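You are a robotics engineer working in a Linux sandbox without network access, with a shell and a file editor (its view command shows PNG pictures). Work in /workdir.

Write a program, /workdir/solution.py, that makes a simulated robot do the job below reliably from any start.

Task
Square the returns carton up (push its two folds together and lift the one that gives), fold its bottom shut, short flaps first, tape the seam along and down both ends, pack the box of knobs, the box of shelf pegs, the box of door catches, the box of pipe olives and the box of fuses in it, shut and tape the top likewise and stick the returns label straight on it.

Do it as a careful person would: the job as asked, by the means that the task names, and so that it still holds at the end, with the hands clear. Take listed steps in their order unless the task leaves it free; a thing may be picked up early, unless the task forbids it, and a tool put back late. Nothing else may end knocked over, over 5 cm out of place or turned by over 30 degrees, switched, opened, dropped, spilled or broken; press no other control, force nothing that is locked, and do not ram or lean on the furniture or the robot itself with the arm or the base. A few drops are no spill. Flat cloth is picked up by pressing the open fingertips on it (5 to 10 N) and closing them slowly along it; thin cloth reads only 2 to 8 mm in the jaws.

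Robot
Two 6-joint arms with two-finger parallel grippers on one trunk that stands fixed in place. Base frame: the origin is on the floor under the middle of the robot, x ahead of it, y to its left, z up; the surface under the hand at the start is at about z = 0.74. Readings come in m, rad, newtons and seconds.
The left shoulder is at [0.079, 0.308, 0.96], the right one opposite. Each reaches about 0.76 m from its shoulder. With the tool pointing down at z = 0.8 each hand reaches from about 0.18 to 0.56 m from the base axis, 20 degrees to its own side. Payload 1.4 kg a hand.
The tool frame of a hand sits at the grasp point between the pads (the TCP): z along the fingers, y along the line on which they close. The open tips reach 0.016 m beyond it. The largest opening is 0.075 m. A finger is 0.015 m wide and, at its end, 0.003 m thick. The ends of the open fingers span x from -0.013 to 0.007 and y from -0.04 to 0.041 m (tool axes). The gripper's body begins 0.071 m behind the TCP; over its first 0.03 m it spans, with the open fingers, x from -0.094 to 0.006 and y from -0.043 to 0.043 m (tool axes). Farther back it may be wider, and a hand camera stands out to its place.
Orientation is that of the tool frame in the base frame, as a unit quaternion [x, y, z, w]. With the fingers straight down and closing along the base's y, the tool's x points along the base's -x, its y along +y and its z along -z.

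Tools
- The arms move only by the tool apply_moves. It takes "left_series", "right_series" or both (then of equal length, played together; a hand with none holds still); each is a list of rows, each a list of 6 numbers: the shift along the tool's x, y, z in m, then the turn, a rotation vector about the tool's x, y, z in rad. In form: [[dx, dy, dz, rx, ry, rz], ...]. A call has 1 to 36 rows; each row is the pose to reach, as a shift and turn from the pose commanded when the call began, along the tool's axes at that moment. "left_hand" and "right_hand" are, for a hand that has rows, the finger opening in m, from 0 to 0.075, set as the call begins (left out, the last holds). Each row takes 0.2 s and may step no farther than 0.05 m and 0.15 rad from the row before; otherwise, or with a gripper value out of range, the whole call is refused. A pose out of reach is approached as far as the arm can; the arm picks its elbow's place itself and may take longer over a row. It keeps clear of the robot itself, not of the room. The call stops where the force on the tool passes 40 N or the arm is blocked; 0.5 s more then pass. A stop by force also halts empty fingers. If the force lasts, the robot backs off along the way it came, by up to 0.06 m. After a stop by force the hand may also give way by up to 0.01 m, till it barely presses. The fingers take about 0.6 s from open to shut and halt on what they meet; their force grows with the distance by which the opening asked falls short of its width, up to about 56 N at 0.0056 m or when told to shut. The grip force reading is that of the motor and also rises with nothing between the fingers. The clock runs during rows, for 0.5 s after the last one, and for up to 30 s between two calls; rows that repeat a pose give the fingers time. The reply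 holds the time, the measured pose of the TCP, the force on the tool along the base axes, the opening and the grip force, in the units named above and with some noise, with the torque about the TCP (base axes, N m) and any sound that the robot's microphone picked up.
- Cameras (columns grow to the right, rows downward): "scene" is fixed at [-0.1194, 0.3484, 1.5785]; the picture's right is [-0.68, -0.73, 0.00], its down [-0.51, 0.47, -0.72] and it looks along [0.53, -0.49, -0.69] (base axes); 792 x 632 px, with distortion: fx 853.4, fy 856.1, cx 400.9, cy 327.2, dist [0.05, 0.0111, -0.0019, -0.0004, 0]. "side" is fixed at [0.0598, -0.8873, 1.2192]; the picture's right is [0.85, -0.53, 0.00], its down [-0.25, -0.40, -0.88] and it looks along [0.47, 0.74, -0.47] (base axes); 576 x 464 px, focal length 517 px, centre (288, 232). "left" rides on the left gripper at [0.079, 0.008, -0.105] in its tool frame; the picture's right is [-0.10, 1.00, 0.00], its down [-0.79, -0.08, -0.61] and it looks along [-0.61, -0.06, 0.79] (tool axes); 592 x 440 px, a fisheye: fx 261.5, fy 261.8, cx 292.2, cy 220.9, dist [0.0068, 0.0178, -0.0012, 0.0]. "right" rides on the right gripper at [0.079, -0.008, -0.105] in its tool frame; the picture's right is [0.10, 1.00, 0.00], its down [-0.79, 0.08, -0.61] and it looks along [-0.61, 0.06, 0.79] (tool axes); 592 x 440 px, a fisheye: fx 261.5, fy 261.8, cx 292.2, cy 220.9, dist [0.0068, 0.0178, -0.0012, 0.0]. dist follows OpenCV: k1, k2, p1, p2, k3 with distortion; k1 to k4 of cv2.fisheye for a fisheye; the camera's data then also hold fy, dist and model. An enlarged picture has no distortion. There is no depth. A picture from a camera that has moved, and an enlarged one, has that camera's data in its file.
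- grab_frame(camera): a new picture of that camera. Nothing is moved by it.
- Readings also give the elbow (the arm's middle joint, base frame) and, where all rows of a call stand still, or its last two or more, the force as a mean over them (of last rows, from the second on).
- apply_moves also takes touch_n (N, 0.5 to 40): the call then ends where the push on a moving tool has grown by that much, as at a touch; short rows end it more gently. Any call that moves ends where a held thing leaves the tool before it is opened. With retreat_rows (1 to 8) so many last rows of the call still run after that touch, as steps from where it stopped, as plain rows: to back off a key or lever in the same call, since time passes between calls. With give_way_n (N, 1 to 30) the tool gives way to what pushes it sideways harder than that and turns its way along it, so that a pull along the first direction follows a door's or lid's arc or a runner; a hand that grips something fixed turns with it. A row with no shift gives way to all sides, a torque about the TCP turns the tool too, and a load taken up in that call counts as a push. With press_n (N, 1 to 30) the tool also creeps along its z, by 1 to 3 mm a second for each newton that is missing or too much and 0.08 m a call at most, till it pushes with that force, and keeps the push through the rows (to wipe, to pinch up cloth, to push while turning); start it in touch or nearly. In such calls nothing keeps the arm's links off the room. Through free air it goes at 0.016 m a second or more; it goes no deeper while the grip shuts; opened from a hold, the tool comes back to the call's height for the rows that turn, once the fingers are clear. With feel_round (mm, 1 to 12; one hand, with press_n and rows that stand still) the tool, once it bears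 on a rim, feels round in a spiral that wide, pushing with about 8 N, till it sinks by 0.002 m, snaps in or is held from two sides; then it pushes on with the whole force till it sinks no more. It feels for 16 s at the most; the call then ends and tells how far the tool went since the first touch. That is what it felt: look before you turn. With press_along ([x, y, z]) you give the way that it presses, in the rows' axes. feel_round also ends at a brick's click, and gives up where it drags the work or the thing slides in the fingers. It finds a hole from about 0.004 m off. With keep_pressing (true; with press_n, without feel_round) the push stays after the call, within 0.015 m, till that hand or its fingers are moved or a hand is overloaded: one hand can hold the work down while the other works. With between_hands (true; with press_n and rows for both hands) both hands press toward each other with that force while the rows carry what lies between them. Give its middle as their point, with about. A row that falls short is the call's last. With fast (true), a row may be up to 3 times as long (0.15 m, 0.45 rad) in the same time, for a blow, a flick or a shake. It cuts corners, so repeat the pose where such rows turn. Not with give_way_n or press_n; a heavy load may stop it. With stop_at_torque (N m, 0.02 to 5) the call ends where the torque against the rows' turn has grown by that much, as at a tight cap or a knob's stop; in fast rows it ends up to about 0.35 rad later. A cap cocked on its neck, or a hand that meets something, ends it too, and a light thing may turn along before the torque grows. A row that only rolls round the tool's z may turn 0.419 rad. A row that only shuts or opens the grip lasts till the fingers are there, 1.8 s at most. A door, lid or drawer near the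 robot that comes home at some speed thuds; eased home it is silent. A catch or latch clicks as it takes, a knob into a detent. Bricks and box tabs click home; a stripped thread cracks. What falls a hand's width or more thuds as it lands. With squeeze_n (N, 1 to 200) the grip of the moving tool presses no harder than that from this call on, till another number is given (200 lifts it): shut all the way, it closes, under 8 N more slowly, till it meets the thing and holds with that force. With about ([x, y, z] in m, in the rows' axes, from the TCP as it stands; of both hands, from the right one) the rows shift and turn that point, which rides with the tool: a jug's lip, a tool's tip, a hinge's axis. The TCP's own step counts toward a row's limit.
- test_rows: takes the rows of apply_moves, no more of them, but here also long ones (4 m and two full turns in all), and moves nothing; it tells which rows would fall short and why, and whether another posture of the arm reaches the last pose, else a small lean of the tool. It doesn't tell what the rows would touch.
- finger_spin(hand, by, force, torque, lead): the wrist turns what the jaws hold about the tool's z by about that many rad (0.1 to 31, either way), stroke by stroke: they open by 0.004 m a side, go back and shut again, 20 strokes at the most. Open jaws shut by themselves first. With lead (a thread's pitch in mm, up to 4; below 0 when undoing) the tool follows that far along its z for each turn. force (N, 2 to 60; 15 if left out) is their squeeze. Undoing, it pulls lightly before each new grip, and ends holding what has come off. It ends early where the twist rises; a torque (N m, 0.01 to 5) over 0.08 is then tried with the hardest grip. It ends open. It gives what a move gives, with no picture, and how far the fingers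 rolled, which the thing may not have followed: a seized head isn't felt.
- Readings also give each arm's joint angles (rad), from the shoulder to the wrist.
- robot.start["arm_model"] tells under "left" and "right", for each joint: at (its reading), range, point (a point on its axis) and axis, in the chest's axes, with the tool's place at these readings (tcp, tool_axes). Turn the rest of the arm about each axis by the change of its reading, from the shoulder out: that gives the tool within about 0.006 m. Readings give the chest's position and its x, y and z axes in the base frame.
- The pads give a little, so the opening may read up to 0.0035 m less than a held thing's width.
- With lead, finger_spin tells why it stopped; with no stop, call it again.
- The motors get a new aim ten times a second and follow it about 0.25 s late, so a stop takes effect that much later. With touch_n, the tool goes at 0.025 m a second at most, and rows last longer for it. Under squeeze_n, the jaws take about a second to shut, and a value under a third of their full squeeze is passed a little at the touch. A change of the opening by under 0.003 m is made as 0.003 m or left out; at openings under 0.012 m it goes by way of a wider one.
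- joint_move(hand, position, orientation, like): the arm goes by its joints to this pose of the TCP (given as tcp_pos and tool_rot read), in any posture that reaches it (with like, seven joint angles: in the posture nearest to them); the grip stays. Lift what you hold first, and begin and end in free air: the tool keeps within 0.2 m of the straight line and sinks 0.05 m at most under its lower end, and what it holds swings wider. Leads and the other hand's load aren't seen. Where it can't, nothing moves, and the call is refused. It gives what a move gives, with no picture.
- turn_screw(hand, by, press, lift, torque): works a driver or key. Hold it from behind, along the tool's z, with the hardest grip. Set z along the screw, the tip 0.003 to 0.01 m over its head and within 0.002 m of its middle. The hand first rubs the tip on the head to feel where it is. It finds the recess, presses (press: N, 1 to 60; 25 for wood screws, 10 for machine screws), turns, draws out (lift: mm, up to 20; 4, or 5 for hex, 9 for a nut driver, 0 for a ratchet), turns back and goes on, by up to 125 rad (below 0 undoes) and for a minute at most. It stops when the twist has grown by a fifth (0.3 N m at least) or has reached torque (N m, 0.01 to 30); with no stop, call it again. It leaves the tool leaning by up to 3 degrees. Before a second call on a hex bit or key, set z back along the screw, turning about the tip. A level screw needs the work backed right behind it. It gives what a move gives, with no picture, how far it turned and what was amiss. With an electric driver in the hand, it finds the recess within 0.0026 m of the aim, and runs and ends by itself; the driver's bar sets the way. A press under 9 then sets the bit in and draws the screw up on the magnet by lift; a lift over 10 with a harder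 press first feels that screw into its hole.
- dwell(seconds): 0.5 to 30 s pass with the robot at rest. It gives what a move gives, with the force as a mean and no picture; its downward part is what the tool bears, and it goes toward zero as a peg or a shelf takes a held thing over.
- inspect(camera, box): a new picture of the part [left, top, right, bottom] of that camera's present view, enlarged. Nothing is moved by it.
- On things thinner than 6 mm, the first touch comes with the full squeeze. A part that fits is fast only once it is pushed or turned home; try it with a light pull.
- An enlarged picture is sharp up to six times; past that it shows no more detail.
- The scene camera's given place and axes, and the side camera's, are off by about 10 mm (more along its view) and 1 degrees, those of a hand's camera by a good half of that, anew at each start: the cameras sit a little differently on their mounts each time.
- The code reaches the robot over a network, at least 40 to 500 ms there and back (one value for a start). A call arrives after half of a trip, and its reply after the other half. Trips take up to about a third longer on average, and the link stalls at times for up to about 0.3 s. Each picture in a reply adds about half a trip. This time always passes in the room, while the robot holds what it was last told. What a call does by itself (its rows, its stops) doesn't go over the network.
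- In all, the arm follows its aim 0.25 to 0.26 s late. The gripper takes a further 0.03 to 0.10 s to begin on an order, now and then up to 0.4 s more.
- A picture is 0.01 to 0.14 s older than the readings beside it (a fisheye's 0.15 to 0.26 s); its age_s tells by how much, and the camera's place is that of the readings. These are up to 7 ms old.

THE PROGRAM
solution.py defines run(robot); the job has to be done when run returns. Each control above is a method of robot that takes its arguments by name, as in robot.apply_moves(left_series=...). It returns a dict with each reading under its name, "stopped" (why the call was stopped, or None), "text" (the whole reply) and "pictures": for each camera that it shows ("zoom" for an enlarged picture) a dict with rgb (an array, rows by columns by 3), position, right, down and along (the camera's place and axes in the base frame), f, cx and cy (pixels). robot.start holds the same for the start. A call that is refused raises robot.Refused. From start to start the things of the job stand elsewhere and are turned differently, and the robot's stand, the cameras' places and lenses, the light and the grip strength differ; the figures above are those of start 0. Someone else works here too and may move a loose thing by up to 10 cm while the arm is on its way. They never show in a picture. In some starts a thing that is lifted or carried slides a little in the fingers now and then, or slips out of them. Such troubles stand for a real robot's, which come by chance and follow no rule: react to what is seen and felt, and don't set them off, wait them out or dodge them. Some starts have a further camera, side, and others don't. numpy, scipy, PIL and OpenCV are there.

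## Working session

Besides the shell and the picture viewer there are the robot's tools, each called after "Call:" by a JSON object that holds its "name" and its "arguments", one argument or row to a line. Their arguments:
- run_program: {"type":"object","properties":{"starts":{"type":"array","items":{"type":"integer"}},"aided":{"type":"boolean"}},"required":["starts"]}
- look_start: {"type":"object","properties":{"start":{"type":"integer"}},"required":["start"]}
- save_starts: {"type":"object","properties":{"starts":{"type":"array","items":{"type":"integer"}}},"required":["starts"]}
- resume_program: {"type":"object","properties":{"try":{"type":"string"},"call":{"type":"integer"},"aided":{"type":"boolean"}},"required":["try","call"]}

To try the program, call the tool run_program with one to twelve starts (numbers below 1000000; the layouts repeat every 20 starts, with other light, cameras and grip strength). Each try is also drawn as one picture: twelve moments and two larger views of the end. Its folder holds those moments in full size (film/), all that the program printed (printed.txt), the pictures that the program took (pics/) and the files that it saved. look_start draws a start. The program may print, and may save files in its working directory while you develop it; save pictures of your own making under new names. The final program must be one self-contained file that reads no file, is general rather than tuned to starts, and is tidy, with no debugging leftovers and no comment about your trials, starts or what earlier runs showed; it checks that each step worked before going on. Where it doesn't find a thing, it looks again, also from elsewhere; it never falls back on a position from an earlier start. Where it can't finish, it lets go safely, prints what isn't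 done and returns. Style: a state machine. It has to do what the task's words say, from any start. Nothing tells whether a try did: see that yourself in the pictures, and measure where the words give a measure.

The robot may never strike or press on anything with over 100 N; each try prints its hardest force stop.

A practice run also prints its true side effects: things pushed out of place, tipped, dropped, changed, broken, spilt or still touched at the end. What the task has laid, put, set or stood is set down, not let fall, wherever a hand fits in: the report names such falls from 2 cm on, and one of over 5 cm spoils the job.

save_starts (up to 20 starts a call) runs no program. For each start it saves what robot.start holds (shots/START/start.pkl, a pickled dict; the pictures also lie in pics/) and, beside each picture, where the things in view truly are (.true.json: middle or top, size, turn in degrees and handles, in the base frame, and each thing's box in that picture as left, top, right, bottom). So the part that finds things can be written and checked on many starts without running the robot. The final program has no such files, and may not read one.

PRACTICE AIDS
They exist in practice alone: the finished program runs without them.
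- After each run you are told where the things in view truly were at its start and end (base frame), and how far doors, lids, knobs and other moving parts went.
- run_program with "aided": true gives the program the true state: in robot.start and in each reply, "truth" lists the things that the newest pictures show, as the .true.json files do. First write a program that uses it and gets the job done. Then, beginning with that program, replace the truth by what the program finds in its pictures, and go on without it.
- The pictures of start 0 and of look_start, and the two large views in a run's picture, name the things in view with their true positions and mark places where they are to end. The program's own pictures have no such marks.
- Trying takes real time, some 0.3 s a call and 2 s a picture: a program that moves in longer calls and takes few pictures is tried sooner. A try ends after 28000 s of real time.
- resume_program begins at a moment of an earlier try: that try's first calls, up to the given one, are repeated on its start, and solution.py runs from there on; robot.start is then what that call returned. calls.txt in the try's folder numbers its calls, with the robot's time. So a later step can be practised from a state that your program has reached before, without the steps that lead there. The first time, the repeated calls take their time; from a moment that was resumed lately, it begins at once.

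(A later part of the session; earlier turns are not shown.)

```bash
cd /workdir; cat src/g_bench.py
```

```text
# ----------------------------------------------------------------------------
# What all steps share: looking, making way, picking up and putting down.
# ----------------------------------------------------------------------------
SURE = 0.66


class Moved(Trouble):
    """A thing is not where it was when the step was planned."""


def best(score, why, least=0.0):
    """The index of the best of some choices, if that is good enough."""
    k = int(np.argmax(score))
    note(f"  plan {why}: {score[k]:.4f} ({int((score > least).sum())} of {len(score)})")  # DEV
    if score[k] < least:
        raise Trouble(f"the arms can't {why}")
    return k


def hovering(T, by=0.06):
    """A tool drawn off its work, half up and half back."""
    return shifted(T, times(by, unit(Z - axis(T, 2))))


def over(T, by):
    """The same, but in the plane of the jaws."""
    up = Z - times(axis(T, 1) @ Z, axis(T, 1))
    return shifted(T, times(by, unit(up - axis(T, 2))))


def gazes(target, distances):
    """Tool poses from which a hand's camera has a point in plain sight, beside the fingers."""
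    azimuth, height, roll, far = choices(rad(np.arange(0, 360, 20)), rad([28, 42, 56, 70, 84]),
                                         rad(np.arange(0, 360, 30)), distances)
    ray = aimed(azimuth, math.pi / 2 - height, roll)
    return pose(target - times(far, ray[..., 2]), ray @ rot(X, rad(-22))) @ inv(HAND_CAMERA)


def downward(Q, poses):
    """The worth of looking from above."""
    return 3 * along(poses @ HAND_CAMERA, rot(X, rad(22))[:, 2]) @ -Z


class Bench(Motion):
    """The robot at its bench, and what it knows of the things there."""

    def __init__(self, robot):
        super().__init__(robot)
        self.things = {}
        self.holding = {}
        self.taken_from = {}
        self.missed = []

    @property
    def carton(self):
        return self.eyes.carton

    def whim(self, shape):
        """A little chance for the scores of some choices, so that a step that failed is tried another way."""
        tries = self.tries[self.state]
        return 0.002 * min(tries, 3) * np.random.default_rng(tries).random(shape)

    def misses(self, name, grips):
        """How often a thing has been missed with a grip much like each of some."""
        return sum(np.all(np.less(gap(grips, grip), [[0.015], [0.3]]), 0) for missed, grip in self.missed if missed == name)

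    def enter(self, name, thing):
        """Notes where a thing lies."""
        self.things[name] = thing
        self.room[name] = thing.bounds()

    def screens(self, *but):
        """What may hide a thing from a camera."""
        return self.blocks((*FIXTURES, "card", "unseen", *but))

    def swept(self, hand, poses, width=0.0):
        """The balls of an arm in all of some poses."""
        middles, radii = self.arms[hand].balls(self.arms[hand].linkage.inverse(poses.reshape(-1, 4, 4))[0], width)
        return middles.reshape(-1, 3), np.tile(radii, len(middles))

    def vantage(self, hand, target, other, distances=(0.3, 0.38, 0.46), worth=None, solid=()):
        """A pose near the present one from which to look at a point, clear of the other arm's balls.
        Where there is none, the hand's parking pose."""
        arm = self.arms[hand]
        poses = gazes(target, distances)
        room = self.rate(hand, poses, arm.width, solid=solid, held=arm.held, other=other and (other[0], other[1] + 0.012))
        poses, room = poses[room > 0.01, 0], room[room > 0.01]
        if not len(poses):
            return PARKED[hand]
        Q = arm.linkage.inverse(poses)[0]
        score = 60 * np.minimum(room, 0.03) - 0.5 * joint_distance(Q, arm.joints) + 0.8 * axis(poses, 2) @ -Z
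        score += 3 * np.minimum(SIDE[hand] * (origin(poses)[:, 1] - target[1]), 0.2)
        return poses[np.argmax(score + (worth(Q, poses) if worth else 0))]

    def approach(self, hand, poses, width=None, margin=0.025, sweep=()):
        """Takes a hand to the first of some poses. Before that, the other arm gets out of the way of all
        of them, and of the blocks that the work will sweep through."""
        arm, idle, poses = self.arms[hand], self.arms[OTHER[hand]], poses.reshape(-1, 4, 4)
        widest, sweep = max(arm.width, width or 0), [(T, half + 0.02) for T, half in sweep]
        way = self.way(hand, poses[0], widest, None, margin / 2)
        middles, radii = self.swept(hand, poses if way is None else chained(arm.linkage.forward(way[::-3]), poses), widest)
        if gaps_of(idle.balls(), [*self.blocks(FIXTURES), *sweep], other=(middles, radii + 0.024)) < 0.01:
            aside = self.vantage(idle.hand, origin(self.carton.T), (middles, radii + 0.018), solid=sweep)
            blocked = self.ways({idle.hand: aside}, {idle.hand: idle.width}, margin) is None
            self.travel(PARKED if blocked else {idle.hand: aside})
        self.travel({hand: poses[0]}, None if width is None else {hand: width}, margin)

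    def retreat(self, hands):
        """Draws some hands off their work, each the way that is the freest and keeps off the other arm."""
        paths = {}
        for arm in map(self.arms.get, hands):
            T, other = arm.goal, self.arms[OTHER[arm.hand]]
            home, away = (unit(way * (1, 1, 0)) for way in (SHOULDER[arm.hand] - origin(T), origin(T) - origin(other.goal)))
            ways = chained(hovering(T), backed(T, 0.05), raised(T, 0.06), shifted(T, 0.04 * (Z + [home, away])), raised(T, 0.02))
            apart = off_balls(*arm.balls(arm.linkage.inverse(ways)[0]), *other.balls())
            score = np.minimum(self.rate(arm.hand, ways[:, None], arm.width, held=arm.held), 0.02) + 0.5 * np.minimum(apart, 0.035)
            paths[arm.hand] = ways[np.argmax(score)]
        if paths:
            self.move(paths, speed=0.12)

    def make_way(self, hand, blocks):
        """Parks an arm if it is in one of some blocks."""
        if gaps_of(self.arms[hand].balls(), blocks) < 0:
            self.travel({hand: PARKED[hand]})

    def face(self, hand, points, normal, least):
        """Takes a hand's camera to where it sees some points of a surface, near enough to its normal (a cosine)."""
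        def worth(Q, poses):
            eyes = origin(poses @ HAND_CAMERA)
            return 10 * (np.minimum(unit(eyes - middle) @ normal, least) - screened(eyes[:, None], points, self.carton.blocks()).mean(1))

        middle = points.mean(0)
        self.travel({hand: self.vantage(hand, middle, self.arms[OTHER[hand]].balls(), (0.22, 0.28, 0.36), worth)})

    def stand_back(self, hands=HANDS):
        """Takes hands to where they see the carton."""
        def worth(Q, poses):
            """The arm is not to hide the carton from the scene camera."""
            middles, radii = self.arms[hand].balls(Q)
            return 300 * self.whim(len(Q)) - 2.5 * behind(origin(self.eyes.fixed["scene"].T), points, middles, radii).mean(-1)

        target, points, goals = origin(self.carton.T), corners(self.carton.blocks()[1::3] + self.carton.blocks()[::3]), {}
        for hand in hands:
            other = OTHER[hand]
            balls = self.swept(other, goals[other], OPEN) if other in goals else self.arms[other].balls()
            goals[hand] = self.vantage(hand, target, balls, worth=worth)
        self.travel(goals)

    def views(self, P, hands=HANDS):
        """New views of some points, from the fixed cameras and from the hands that face them."""
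        views = [self.eyes.take(name, P) for name in self.eyes.fixed]
        for arm in map(self.arms.get, hands):
            rays = unit(at(inv(arm.linkage.camera(arm.joints)), P))
            if np.mean((rays[:, 2] > 0.55) & (rays[:, 1] < 0.3)) > 0.15:
                views.append(self.eyes.take(arm.hand))
        return views

    def shapes(self):
        """The shapes that the carton may have come to."""
        return [self.carton]

    def watch(self, hands=HANDS, sure=0.68):
        """Looks at the carton. Where too little of its outline is as expected, searches for it, also in other shapes.
        Either way up it has much the same outline, so both are tried while it is being turned over."""
        views, others = self.views(corners(self.carton.blocks()), hands), self.screens("carton")
        fit = self.eyes.fit(views, others)
        self.show("watch", views, fit)  # DEV
        if fit.share < sure:
            views = [self.eyes.take(name) for name in self.eyes.fixed] + [view for view in views if view.camera in HANDS]
            fit = self.seek(views, others, self.shapes(), fit)
        if self.state is State.TURN and abs(axis(fit.thing.T, 2)[2]) > 0.9:
            fit = self.rival(views, others, fit, fit.thing.placed(fit.thing.T @ pose(R=rot(X, math.pi))).grounded())
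        fit = self.unfold(views, others, fit)
        if fit.share < 0.5 or fit.count < 40:
            raise Trouble("the carton isn't seen")
        self.eyes.believe(fit)
        for view, T in zip(views, fit.cameras):
            view.T = T
        self.views_seen = views

    def seek(self, views, others, shapes, fit):
        """The best fit of the carton in any of some shapes, anywhere near."""
        known = self.eyes.carton, self.eyes.cov.copy()
        for shape, reach, turn in [(shape, *how) for how in ((0.14, 36), (0.2, 88)) for shape in shapes]:
            if turn > 36 and fit.share > 0.65:
                break
            tilt = 0.08 if np.abs(Z @ shape.T[:3, :3]).max() < 0.99 else 0.004
            loose = carton_doubt(0.01, 0.06, 0.1, dict.fromkeys(range(4), 0.15), height=0.003 + 0.1 * tilt, tilt=tilt)
            for guess in search(views[-3:], shape, reach, rad(np.arange(-turn, turn + 1, 4)), 3):
                self.eyes.expect(guess, loose)
                trial = self.eyes.fit(views, others, starts=(16, 4))
                if trial.evidence > fit.evidence + 10:
                    fit, known = trial, (guess, self.eyes.cov.copy())
            if fit.share > 0.85:
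                break
        self.eyes.carton, self.eyes.cov = known
        self.show("seek", views, fit)  # DEV
        return fit

    def unfold(self, views, others, fit):
        """A better fit, where one of the upper flaps stands otherwise than it was thought to."""
        met, carton = np.concatenate(fit.met), fit.thing
        for side in range(4):
            own = met[fit.part == 3 * side + 1]
            if len(own) < 6 or np.mean(own > 0.3) > 0.7:
                continue
            angles = rad(np.arange(-20, 116 if self.state > State.STAND else 32, 4))
            scores = [sum(evidence(Outline(view, carton.folded([side], angle), others).met(1.5)) for view in views)
                      for angle in angles]
            carton = carton.folded([side], angles[int(np.argmax(scores))])
        if max(abs(angle - fit.thing.flaps[key]) for key, angle in carton.flaps.items()) < rad(6):
            return fit
        return self.rival(views, others, fit, carton)

    def rival(self, views, others, fit, carton):
        """The better of a fit and that of the carton in another shape."""
        known = self.eyes.carton, self.eyes.cov.copy()
        self.eyes.expect(carton, carton_doubt(0.004, 0.03, 0.03, dict.fromkeys(range(4), 0.06), height=0.002))
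        trial = self.eyes.fit(views, others, starts=(8, 1))
        self.show("rival", views, trial)  # DEV
        if trial.evidence > fit.evidence + 5:
            return trial
        self.eyes.carton, self.eyes.cov = known
        return fit

    def confirm_carton(self, hands=HANDS):
        """Looks at the carton once more before touching it."""
        before = self.carton.T
        self.eyes.loosen(carton_doubt(0.003, 0.015, 0.005))
        self.watch(hands)
        distance, angle = gap(before, self.carton.T)
        if distance > 0.02 or angle > 0.15:
            raise Moved("the carton has moved")

    def find(self, name):
        """Searches the table for a thing, from one place after another."""
        thing, hunch, likely = self.things[name], None, None
        middle = at(thing.T, thing.heart)
        self.room.pop(name, None)
        for reach, offset in ((0.15, NOWHERE), (0.2, 0.05 * X), (0.2, -0.05 * X), (0.7, 0.15 * Y), (0.7, -0.15 * Y), (0.7, 0.1 * X)):
            target = at(hunch.T, hunch.heart) if hunch else middle + offset
            hand = "left" if target[1] > -0.1 else "right"
            self.make_way(OTHER[hand], [block(pose(target + 0.2 * Z), 0.2, 0.2, 0.4)])
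            self.travel({hand: self.vantage(hand, target, self.arms[OTHER[hand]].balls(), (0.24, 0.3, 0.38), downward)})
            views = [self.eyes.take(camera) for camera in (*self.eyes.fixed, hand)]
            spans = [np.clip(middle[i] + vec(-reach, reach), *limits) for i, limits in enumerate(self.table)]
            found, merit = self.eyes.locate(thing.postures(), views, *spans, self.screens())
            self.show("find " + name, views, self.eyes.last)  # DEV
            again = found and hunch and gap(found.T, hunch.T)[0] < 0.012
            if merit > SURE and (again or np.array_equal(found.size, thing.postures()[0].size)):
                return self.enter(name, found)
            hunch, likely = (None, found) if again else (found, likely)
        self.enter(name, likely or thing)
        if not likely:
            raise Trouble(f"the {name} can't be found")

    def confirm(self, name, hand):
        """Looks at a thing from close by, before it is touched or after it has been put down."""
        thing = self.things[name]
        views = self.views(corners(thing.bounds()), [hand])
        fit = self.eyes.refine(thing, views, doubt(0.005, 0.1, 0.003), self.screens(name), starts=(30, 4, 1))
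        self.show("confirm " + name, views, fit)  # DEV
        if fit.merit > 0.58:
            self.enter(name, fit.thing.placed(level(fit.thing.T, origin(thing.T)[2])))
        else:
            self.find(name)
        distance, angle = gap(thing.T, self.things[name].T)
        return distance < 0.02 and angle < 0.3

    def grasp(self, hand, name, grip, opening, skew=0.0, squeeze=None):
        """Grips a thing with the tool at a pose in the thing's frame; a skewed grip turns it into line."""
        def place():
            return self.things[name].T @ pose(R=rot(Z, skew)) @ grip

        self.approach(hand, chained(over(place(), 0.07), place()), opening)
        arm = self.arms[hand]
        if not self.confirm(name, hand) or arm.linkage.inverse(over(place(), vec(0.04, 0)))[1].min() < 0:
            raise Moved(f"the {name} isn't where it was thought to be")
        thing = self.things[name]
        self.taken_from.setdefault(name, thing.T)
        self.missed.append((name, grip))
        self.move({hand: over(place(), 0.04)})
        self.settle(hand)
        self.move({hand: place()}, speed=0.07)
        self.settle(hand)
        off = self.off_course(hand)
        if off[2] > 0.008 or abs(off @ axis(arm.goal, 1)) > 0.01 or norm(off) > 0.016:
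            self.move({hand: over(place(), 0.05)})
            raise Trouble(f"the {hand} hand doesn't get down round the {name}")
        self.grip({hand: 0}, squeeze_n=squeeze or thing.squeeze)
        across, size = np.abs(axis(grip, 1)), 2 * thing.bounds()[0][1]
        if arm.width > across @ size + 0.002:
            self.move({hand: raised(arm.goal, 0.003)}, hold=4)
        if not size[np.argmax(across)] - 0.008 < arm.width < across @ size + 0.008:
            self.grip({hand: opening})
            raise Trouble(f"the {hand} hand has missed the {name}")
        self.missed.pop()
        off, jaws = self.off_course(hand), axis(arm.goal, 1)
        grip, balls = shifted(grip, along(inv(thing.T), off - (off @ jaws) * jaws)), thing.balls()
        arm.take(thing.weight, at(inv(grip), thing.middle), np.column_stack([at(inv(grip), balls[:, :3]), balls[:, 3]]))
        self.holding[hand] = name, grip, arm.width
        del self.room[name]

    def pick(self, hand, name, grip, opening, skew=0.0):
        self.grasp(hand, name, grip, opening, skew)
        self.move({hand: over(self.arms[hand].goal, 0.05)})
        self.check_hold(hand)

    def check_hold(self, hand):
        name, _, width = self.holding[hand]
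        if self.arms[hand].width < width - self.things[name].play:
            raise Slipped(f"the {name} has slipped in the {hand} hand")

    def release(self, hand, place, opening):
        """Opens the hand where the thing that it holds has come to rest."""
        name = self.holding.pop(hand)[0]
        self.arms[hand].let_go()
        self.grip({hand: opening})
        self.enter(name, self.things[name].placed(place))

    def put(self, hand, place, opening):
        """Carries what a hand holds to a place on the table and leaves it there."""
        T = place @ self.holding[hand][1]
        self.approach(hand, chained(over(T, 0.05), T), margin=0.018)
        self.check_hold(hand)
        self.move({hand: chained(raised(T, 0.02), raised(T, 0.008))})
        self.leave(hand, place, opening)

    def leave(self, hand, place, opening):
        name, grip, _ = self.holding[hand]
        self.move({hand: raised(place @ grip, -0.003)}, speed=0.04)
        self.release(hand, place, opening)
        self.move({hand: over(place @ grip, vec(0.03, 0.07))}, speed=0.15, hold=1)
        self.confirm(name, hand)

    def room_at(self, thing, places, but=(), also=()):
        """How far a thing would be from everything else at some places; below zero also where it overhangs."""
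        P = at(places[:, None], spread(thing.placed(pose()).bounds()))
        foot, (low, high) = P[:, -25:, :2], np.transpose(self.table)
        room = np.minimum(foot - low, high - foot).min((1, 2)) - 0.005
        on = room > 0
        room[on] = off_blocks(P[on], [*self.blocks((*FIXTURES, *but)), *also]).min(1)
        return room
```

```bash
cd /workdir; cat src/c_motion.py
```

```text
# ----------------------------------------------------------------------------
# Moving the arms.
# ----------------------------------------------------------------------------
ROW_TIME, ROW_SHIFT, ROW_TURN, ROWS = 0.2, 0.049, 0.148, 36
SIDE = {"left": 1, "right": -1}
PARKED = {hand: pose((0.27, 0.5 * side, 1.0), aimed(0.75 * side, 0.35)) for hand, side in SIDE.items()}


class Slipped(Trouble):
    """A held thing has left the fingers."""


class Blocked(Trouble):
    """An arm can't follow its command."""


class Crowded(Trouble):
    """The robot would stop a move, since it takes an arm too near itself or the other one."""


class Path:
    """Poses for a tool, and how it is to push in each: with a force at a point of the tool, and a twist."""

    def __init__(self, poses, force=NOWHERE, point=TIP, twist=NOWHERE):
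        self.poses = np.reshape(poses, (-1, 4, 4))
        force = np.broadcast_to(force, (len(self.poses), 3))
        self.wrench = np.hstack([force, twist + np.cross(along(self.poses, point), force)])


class Arm:
    """One arm: where it is, where it is meant to be, and what it holds."""

    def __init__(self, hand, reply):
        self.hand = hand
        self.linkage = AS_READ[hand]
        self.read(reply)
        self.rest()
        self.let_go()

    def read(self, reply):
        R = Rotation.from_quat(reply[self.hand + "_tool_rot"]).as_matrix()
        self.reported = pose(reply[self.hand + "_tcp_pos"], R)
        self.readings = AS_READ[self.hand].inverse(self.reported)[0]
        self.angles = reply[self.hand + "_joint angles"]
        self.width = reply[self.hand + "_gripper_width"]

    def rest(self):
        """Takes the present posture for the one that is commanded."""
        self.meant = self.sent = self.readings
        self.wrench, self.trend, self.trim = np.zeros((3, 6))

    def take(self, weight, middle, balls=NO_BALLS):
        self.weight, self.middle, self.held = weight, middle, balls

    def let_go(self):
        self.take(0.0, NOWHERE)

    @property
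    def joints(self):
        """The readings, less what the joints give under the present load."""
        return self.readings - self.linkage.give * (self.sent - self.readings)

    @property
    def now(self):
        return self.linkage.forward(self.joints)

    @property
    def goal(self):
        return self.linkage.forward(self.meant)

    def balls(self, Q=None, width=None):
        return self.linkage.balls(self.joints if Q is None else Q, self.width if width is None else width, self.held)

    def bearing(self, poses, wrench):
        """The postures for some poses, and those to command so that the soft joints hold them under load."""
        Q = self.linkage.inverse(poses)[0]
        load = np.concatenate(np.broadcast_arrays(Z, np.cross(along(poses, self.middle), Z)), -1) * self.weight
        return Q, Q + self.linkage.torques(Q, wrench + load) * (1 + self.linkage.give) / STIFFNESS

    def strain(self, poses, loaded):
        """How far commanded postures lie ahead of their poses, as a share of what an arm bears for long."""
        distance, angle = gap(self.linkage.forward(loaded), poses)
        return np.maximum(distance / 0.12, angle / 0.42)

    def commands(self, poses, wrench, brief=False):
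        """The postures to command for a row of poses, each joint led by as much as friction holds it back."""
        (Q, loaded), trends = self.bearing(poses, wrench), []
        if not brief:
            loaded = Q + times(1 / np.maximum(self.strain(poses, loaded), 1), loaded - Q)
        for step in np.diff(np.vstack([self.meant, Q]), axis=0):
            self.trend = np.clip(self.trend + step / 0.006, -1, 1)
            trends.append(self.trend)
        self.meant, self.wrench = Q[-1], wrench[-1]
        return np.clip(loaded + FRICTION_LAG * trends + self.trim, JOINT_LOW, JOINT_HIGH)


class Motion:
    """Plans free ways for the two arms, and turns poses in the base frame into rows."""

    def __init__(self, robot):
        self.robot = robot
        self.arms = {hand: Arm(hand, robot.start) for hand in HANDS}
        self.room = dict(FIXTURES)
        self.heard = []

    def read(self, reply):
        for arm in self.arms.values():
            arm.read(reply)
        self.heard += [sound.strip() for sound in str(reply.get("heard") or "").split(",") if sound]
        self.reply = reply  # DEV
        return reply

    def blocks(self, but=()):
        return [b for name, blocks in self.room.items() if name not in but for b in blocks]

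    def rate(self, hand, poses, width=0.0, but=(), solid=(), held=NO_BALLS, wrench=None, **exempt):
        """How well an arm can take each row of poses: about its least gap, in m, or below zero.
        A stretched elbow rates low, since the force readings run wild there."""
        arm = self.arms[hand]
        Q, spare = arm.linkage.inverse(poses)
        if wrench is not None:
            loaded = arm.bearing(poses, wrench)[1]
            spare = np.minimum(spare, 0.05 + np.minimum(loaded - JOINT_LOW, JOINT_HIGH - loaded).min(-1))
        spare = np.atleast_1d(spare.min(-1))
        score, reached = spare - 1, spare > 0.04
        if reached.any():
            Q = Q.reshape(-1, *Q.shape[-2:])[reached]
            gaps = gaps_of(arm.linkage.balls(Q, width, held), [*self.blocks(but), *solid], **exempt)
            gaps = np.minimum(gaps, 0.0025 + 0.07 * np.maximum(Q[..., 2] - STRETCHED, 0))
            score[reached] = np.minimum(gaps.min(-1), 0.08 * spare[reached])
        return score

    def move(self, paths, speed=0.1, turn=0.7, grip=None, hold=0, brief=False, **options):
        """Takes each hand of paths through its poses, all in step, and sets the grips that are named."""
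        paths = {hand: path if isinstance(path, Path) else Path(path) for hand, path in paths.items()}
        count = max([len(path.poses) for path in paths.values()] + [1])
        ways, lengths = {}, np.zeros(count)
        for hand in {*paths, *(grip or ())}:
            arm = self.arms[hand]
            poses, wrench = arm.goal[None], arm.wrench[None]
            if hand in paths:
                poses, wrench = np.concatenate([poses, paths[hand].poses]), np.vstack([wrench, paths[hand].wrench])
            index = np.minimum(np.arange(count + 1), len(poses) - 1)
            ways[hand] = poses[index], wrench[index]
            told = arm.linkage.forward(arm.bearing(*ways[hand])[1])
            distance, angle = gap(told[:-1], told[1:])
            lengths = np.max([lengths, distance / (speed * ROW_TIME), angle / (turn * ROW_TIME)], 0)
        marks = np.concatenate([[0], np.cumsum(lengths + 1e-6)])
        stops = [0] + [marks[i + 1] for i in range(count) if i == count - 1 or lengths[i:i + 2].max() > 1]
        rows = np.concatenate([np.linspace(a, b, math.ceil(b - a) + 1)[1:] for a, b in zip(stops, stops[1:])])
        place = np.interp(np.pad(rows, (0, hold), "edge"), marks, np.arange(count + 1))
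        i = np.minimum(place.astype(int), count - 1)
        s = place - i
        self.send({hand: self.arms[hand].commands(between(poses[i], poses[i + 1], s),
                                                  wrench[i] + times(s, wrench[i + 1] - wrench[i]), brief)
                   for hand, (poses, wrench) in ways.items()}, grip, **options)

    def send(self, postures, grip=None, tested=False, **options):
        """Plays rows of postures, with more of them between those that lie too far apart."""
        postures = {hand: np.vstack([self.arms[hand].sent, Q]) for hand, Q in postures.items()}
        while True:
            poses = {hand: AS_READ[hand].forward(Q) for hand, Q in postures.items()}
            steps = [np.maximum(*np.divide(gap(T[:-1], T[1:]), [[ROW_SHIFT], [ROW_TURN]])) for T in poses.values()]
            long = np.flatnonzero(np.max(steps, 0) > 1)
            if not len(long):
                break
            postures = {hand: np.insert(Q, long + 1, (Q[long] + Q[long + 1]) / 2, 0) for hand, Q in postures.items()}
        call = {hand + "_hand": float(np.clip(width, 0, OPEN)) for hand, width in (grip or {}).items()}
        first = 0
        while first < len(steps[0]):
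            rows = {hand: inv(T[first]) @ T[first + 1:first + 1 + ROWS] for hand, T in poses.items()}
            wide = np.max([gap(S, pose())[1] for S in rows.values()], 0) > 2.6
            n = int(np.argmax(wide)) if wide.any() else len(wide)
            series = {hand + "_series": np.hstack([origin(S), rotvec(S[:, :3, :3])])[:n].round(6).tolist() for hand, S in rows.items()}
            if tested and any("fall short" in key for key in self.robot.test_rows(**series)):
                note("!!! crowded", self.robot.test_rows(**series)["text"][:200])  # DEV
                for arm in map(self.arms.get, postures):
                    arm.meant, arm.wrench = arm.joints, np.zeros(6)
                raise Crowded("the arms are in each other's way")
            reply = self.read(self.robot.apply_moves(**series, **call, **options))
            first, call = first + n, {}
            for hand, Q in postures.items():
                self.arms[hand].sent = Q[first]
            self.trace(postures, first == len(steps[0]))  # DEV
            self.check(reply, postures)

    def check(self, reply, hands):
        """Raises Trouble if a call was cut short, with the commanded poses known again."""
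        short = [key for key in reply if key.startswith(("left hand", "right hand"))]
        if not reply["stopped"] and not short:
            return
        for hand in sorted(HANDS, key=lambda hand: hand in hands):
            self.anchor(self.arms[hand])
        why = reply["stopped"] or short[0]
        if "robot's body" in reply["text"]:
            self.room["robot"] = [(T, half + 0.01) for T, half in self.room["robot"]]
        raise (Slipped if "left the tool" in why else Blocked if "blocked" in why else Trouble)(why.split(";")[0])

    def anchor(self, arm):
        """Commands an arm to stay where it is, with what it holds."""
        arm.rest()
        Q, loaded = arm.bearing(arm.goal, arm.wrench)
        arm.sent = arm.readings + loaded - Q
        T = AS_READ[arm.hand].forward(arm.sent)
        try:
            self.read(self.robot.joint_move(hand=arm.hand, position=origin(T).tolist(), like=arm.angles,
                                            orientation=Rotation.from_matrix(T[:3, :3]).as_quat().tolist()))
        except self.robot.Refused:
            arm.rest()

    def grip(self, widths, hold=2, **options):
        self.move({}, grip=widths, hold=hold, **options)

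    def off_course(self, hand):
        arm = self.arms[hand]
        return origin(arm.now) - origin(arm.goal)

    def settle(self, *hands, within=0.002):
        """Takes up what the joints' friction has left of the way to the poses that are meant.
        A hand that is farther off has met something, and is left as it is. An arm that reaches far out sways,
        and is given time to come to rest."""
        for most in (0.014, 0.022, 0.022):
            swaying, postures = {hand: [self.arms[hand].sent] * 2 for hand in hands if self.arms[hand].meant[2] < SWAYING}, {}
            if swaying:
                self.send(swaying)
            for arm in map(self.arms.get, hands):
                distance, angle = gap(arm.now, arm.goal)
                if within < max(distance, 0.1 * angle) < most:
                    left = np.clip(arm.linkage.step(arm.meant, nudge_between(arm.now, arm.goal)), -0.06, 0.06)
                    trend = np.where(np.abs(left) > 0.002, np.sign(left), arm.trend)
                    arm.trim = arm.trim + np.where(trend * arm.trend > 0, left, 0)
                    arm.trend = trend
                    postures[arm.hand] = arm.commands(arm.goal[None], arm.wrench[None]).repeat(2, 0)
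            if not postures:
                return
            self.send(postures)
            hands, within = list(postures), 1.4 * within

    def way(self, hand, T, width, other, margin, wary=0.0):
        """Postures along a free way to a pose, with the other arm in the posture given, if any; or None.
        A wary way keeps so much farther from that arm."""
        arm, solid = self.arms[hand], self.blocks()
        partner = (vec(0, 0, -9)[None], vec(0.0)) if other is None else self.arms[OTHER[hand]].balls(other)
        goal = np.clip(arm.linkage.inverse(T)[0], JOINT_LOW, JOINT_HIGH)
        if gaps_of(arm.balls(goal, width), [], other=partner) < 0.002:
            return None

        def gaps(Q):
            """Besides the gaps: the wrist stays ahead of the shoulder, and the elbow bent."""
            out = dot(arm.linkage.chain(Q)[0][..., 4, :] - SHOULDER[hand], heading(Q[..., 0]))
            balls = arm.balls(Q, width)
            bent = np.minimum(out - 0.03, 0.1 * (Q[..., 2] - STRETCHED))
            return np.stack([np.minimum(gaps_of(balls, solid), bent), off_balls(*balls, *partner) - wary], -1)

        return route(arm.meant, goal, gaps, margin)

    def ways(self, goals, widths, margin, wary=0.0):
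        """A free way for each hand, if they go one after the other; or None."""
        orders = [list(goals), list(goals)[::-1]][:len(goals)]
        for order, margin in [(order, m) for m in (margin, margin / 2, margin / 5) for order in orders]:
            ways, other = {}, self.arms[OTHER[order[0]]].joints
            for hand in order:
                ways[hand] = self.way(hand, goals[hand], widths[hand], other, margin, wary)
                if ways[hand] is None:
                    break
                other = ways[hand][-1]
            else:
                return ways
        for hand in goals: note("  no way", hand, origin(self.arms[hand].now).round(2), origin(goals[hand]).round(2), "other", origin(self.arms[OTHER[hand]].now).round(2), [(n, round(float(gaps_of(self.arms[hand].balls(Q, widths[hand]), b)), 3)) for Q in (self.arms[hand].meant, self.arms[hand].linkage.inverse(goals[hand])[0]) for n, b in self.room.items() if gaps_of(self.arms[hand].balls(Q, widths[hand]), b) < 0.01], [round(float(gaps_of(self.arms[hand].balls(Q, widths[hand]), [], other=self.arms[OTHER[hand]].balls())), 3) for Q in (self.arms[hand].meant, self.arms[hand].linkage.inverse(goals[hand])[0])])  # DEV
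        return None

    def travel(self, goals, grip=None, margin=0.025):
        """Goes to poses through free air, round whatever is in the way."""
        grip = grip or {}
        widths = {hand: max(self.arms[hand].width, grip.get(hand, 0)) for hand in goals}
        for wary in (0, 0.015, 0.03, 0.05):
            ways = self.ways(goals, widths, margin, wary)
            if ways is None and len(goals) == 2 and goals is not PARKED:
                self.travel(PARKED)
                ways = self.ways(goals, widths, margin, wary)
            if ways is None:
                break
            with contextlib.suppress(Crowded):
                return self.follow(ways, widths, grip, margin + 2 * wary)
        raise Trouble("an arm finds no free way")

    def follow(self, ways, widths, grip, margin):
        """Takes the arms along free ways: both at once where they keep a margin between them, else in turn."""
        turns = [{hand: Q} for hand, Q in ways.items()]
        if len(ways) == 2:
            count = max(map(len, ways.values()))
            both = {hand: ndimage.zoom(Q, (count / len(Q), 1), order=1, mode="nearest") for hand, Q in ways.items()}
            left, right = (self.arms[hand].balls(both[hand], widths[hand]) for hand in HANDS)
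            if off_balls(*left, *right).min() > margin:
                turns = [both]
        for postures in turns:
            for hand in postures:
                self.arms[hand].trim = np.zeros(6)
            self.move({hand: self.arms[hand].linkage.forward(Q) for hand, Q in postures.items()}, 0.23, 0.68,
                      {hand: grip[hand] for hand in postures if hand in grip}, hold=1, tested=True)

    def calls(self):  # DEV
        return getattr(self.robot, "_n", 1) - 1 + getattr(self, "base", 0)  # DEV

    def trace(self, hands, last):  # DEV
        reply = self.reply  # DEV
        s = f"[{self.calls()}] t={reply['time_s']:.1f}"  # DEV
        for h in sorted(hands):  # DEV
            arm = self.arms[h]  # DEV
            e = (origin(arm.now) - origin(arm.goal)) * 1000 * last  # DEV
            a = deg(gap(arm.now, arm.goal)[1]) * last  # DEV
            s += f" {h[0]} p={(origin(arm.now) * 1000).round().astype(int).tolist()} e={e.round().astype(int).tolist()} a={a:.0f}{' q=%.2f/%.2f' % (arm.readings[2], arm.sent[2]) if arm.readings[2] < 0.85 else ''} F={np.round(reply[h + '_force']).astype(int).tolist()} w={arm.width * 1000:.0f}{'/%.0f' % reply[h + '_gripper_force'] if reply[h + '_gripper_force'] > 3 and arm.width > 0.0009 else ''}".replace(", ", ",")  # DEV
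        s += "".join(f" | {k}: {v}" for k, v in reply.items() if v and not k.startswith(("left_", "right_", "chest", "text", "time_s", "pictures", "truth", "arm_model", "stops so", "stopped in")) and "joints allow" not in k)  # DEV
        note("   ", s[:300])  # DEV
```

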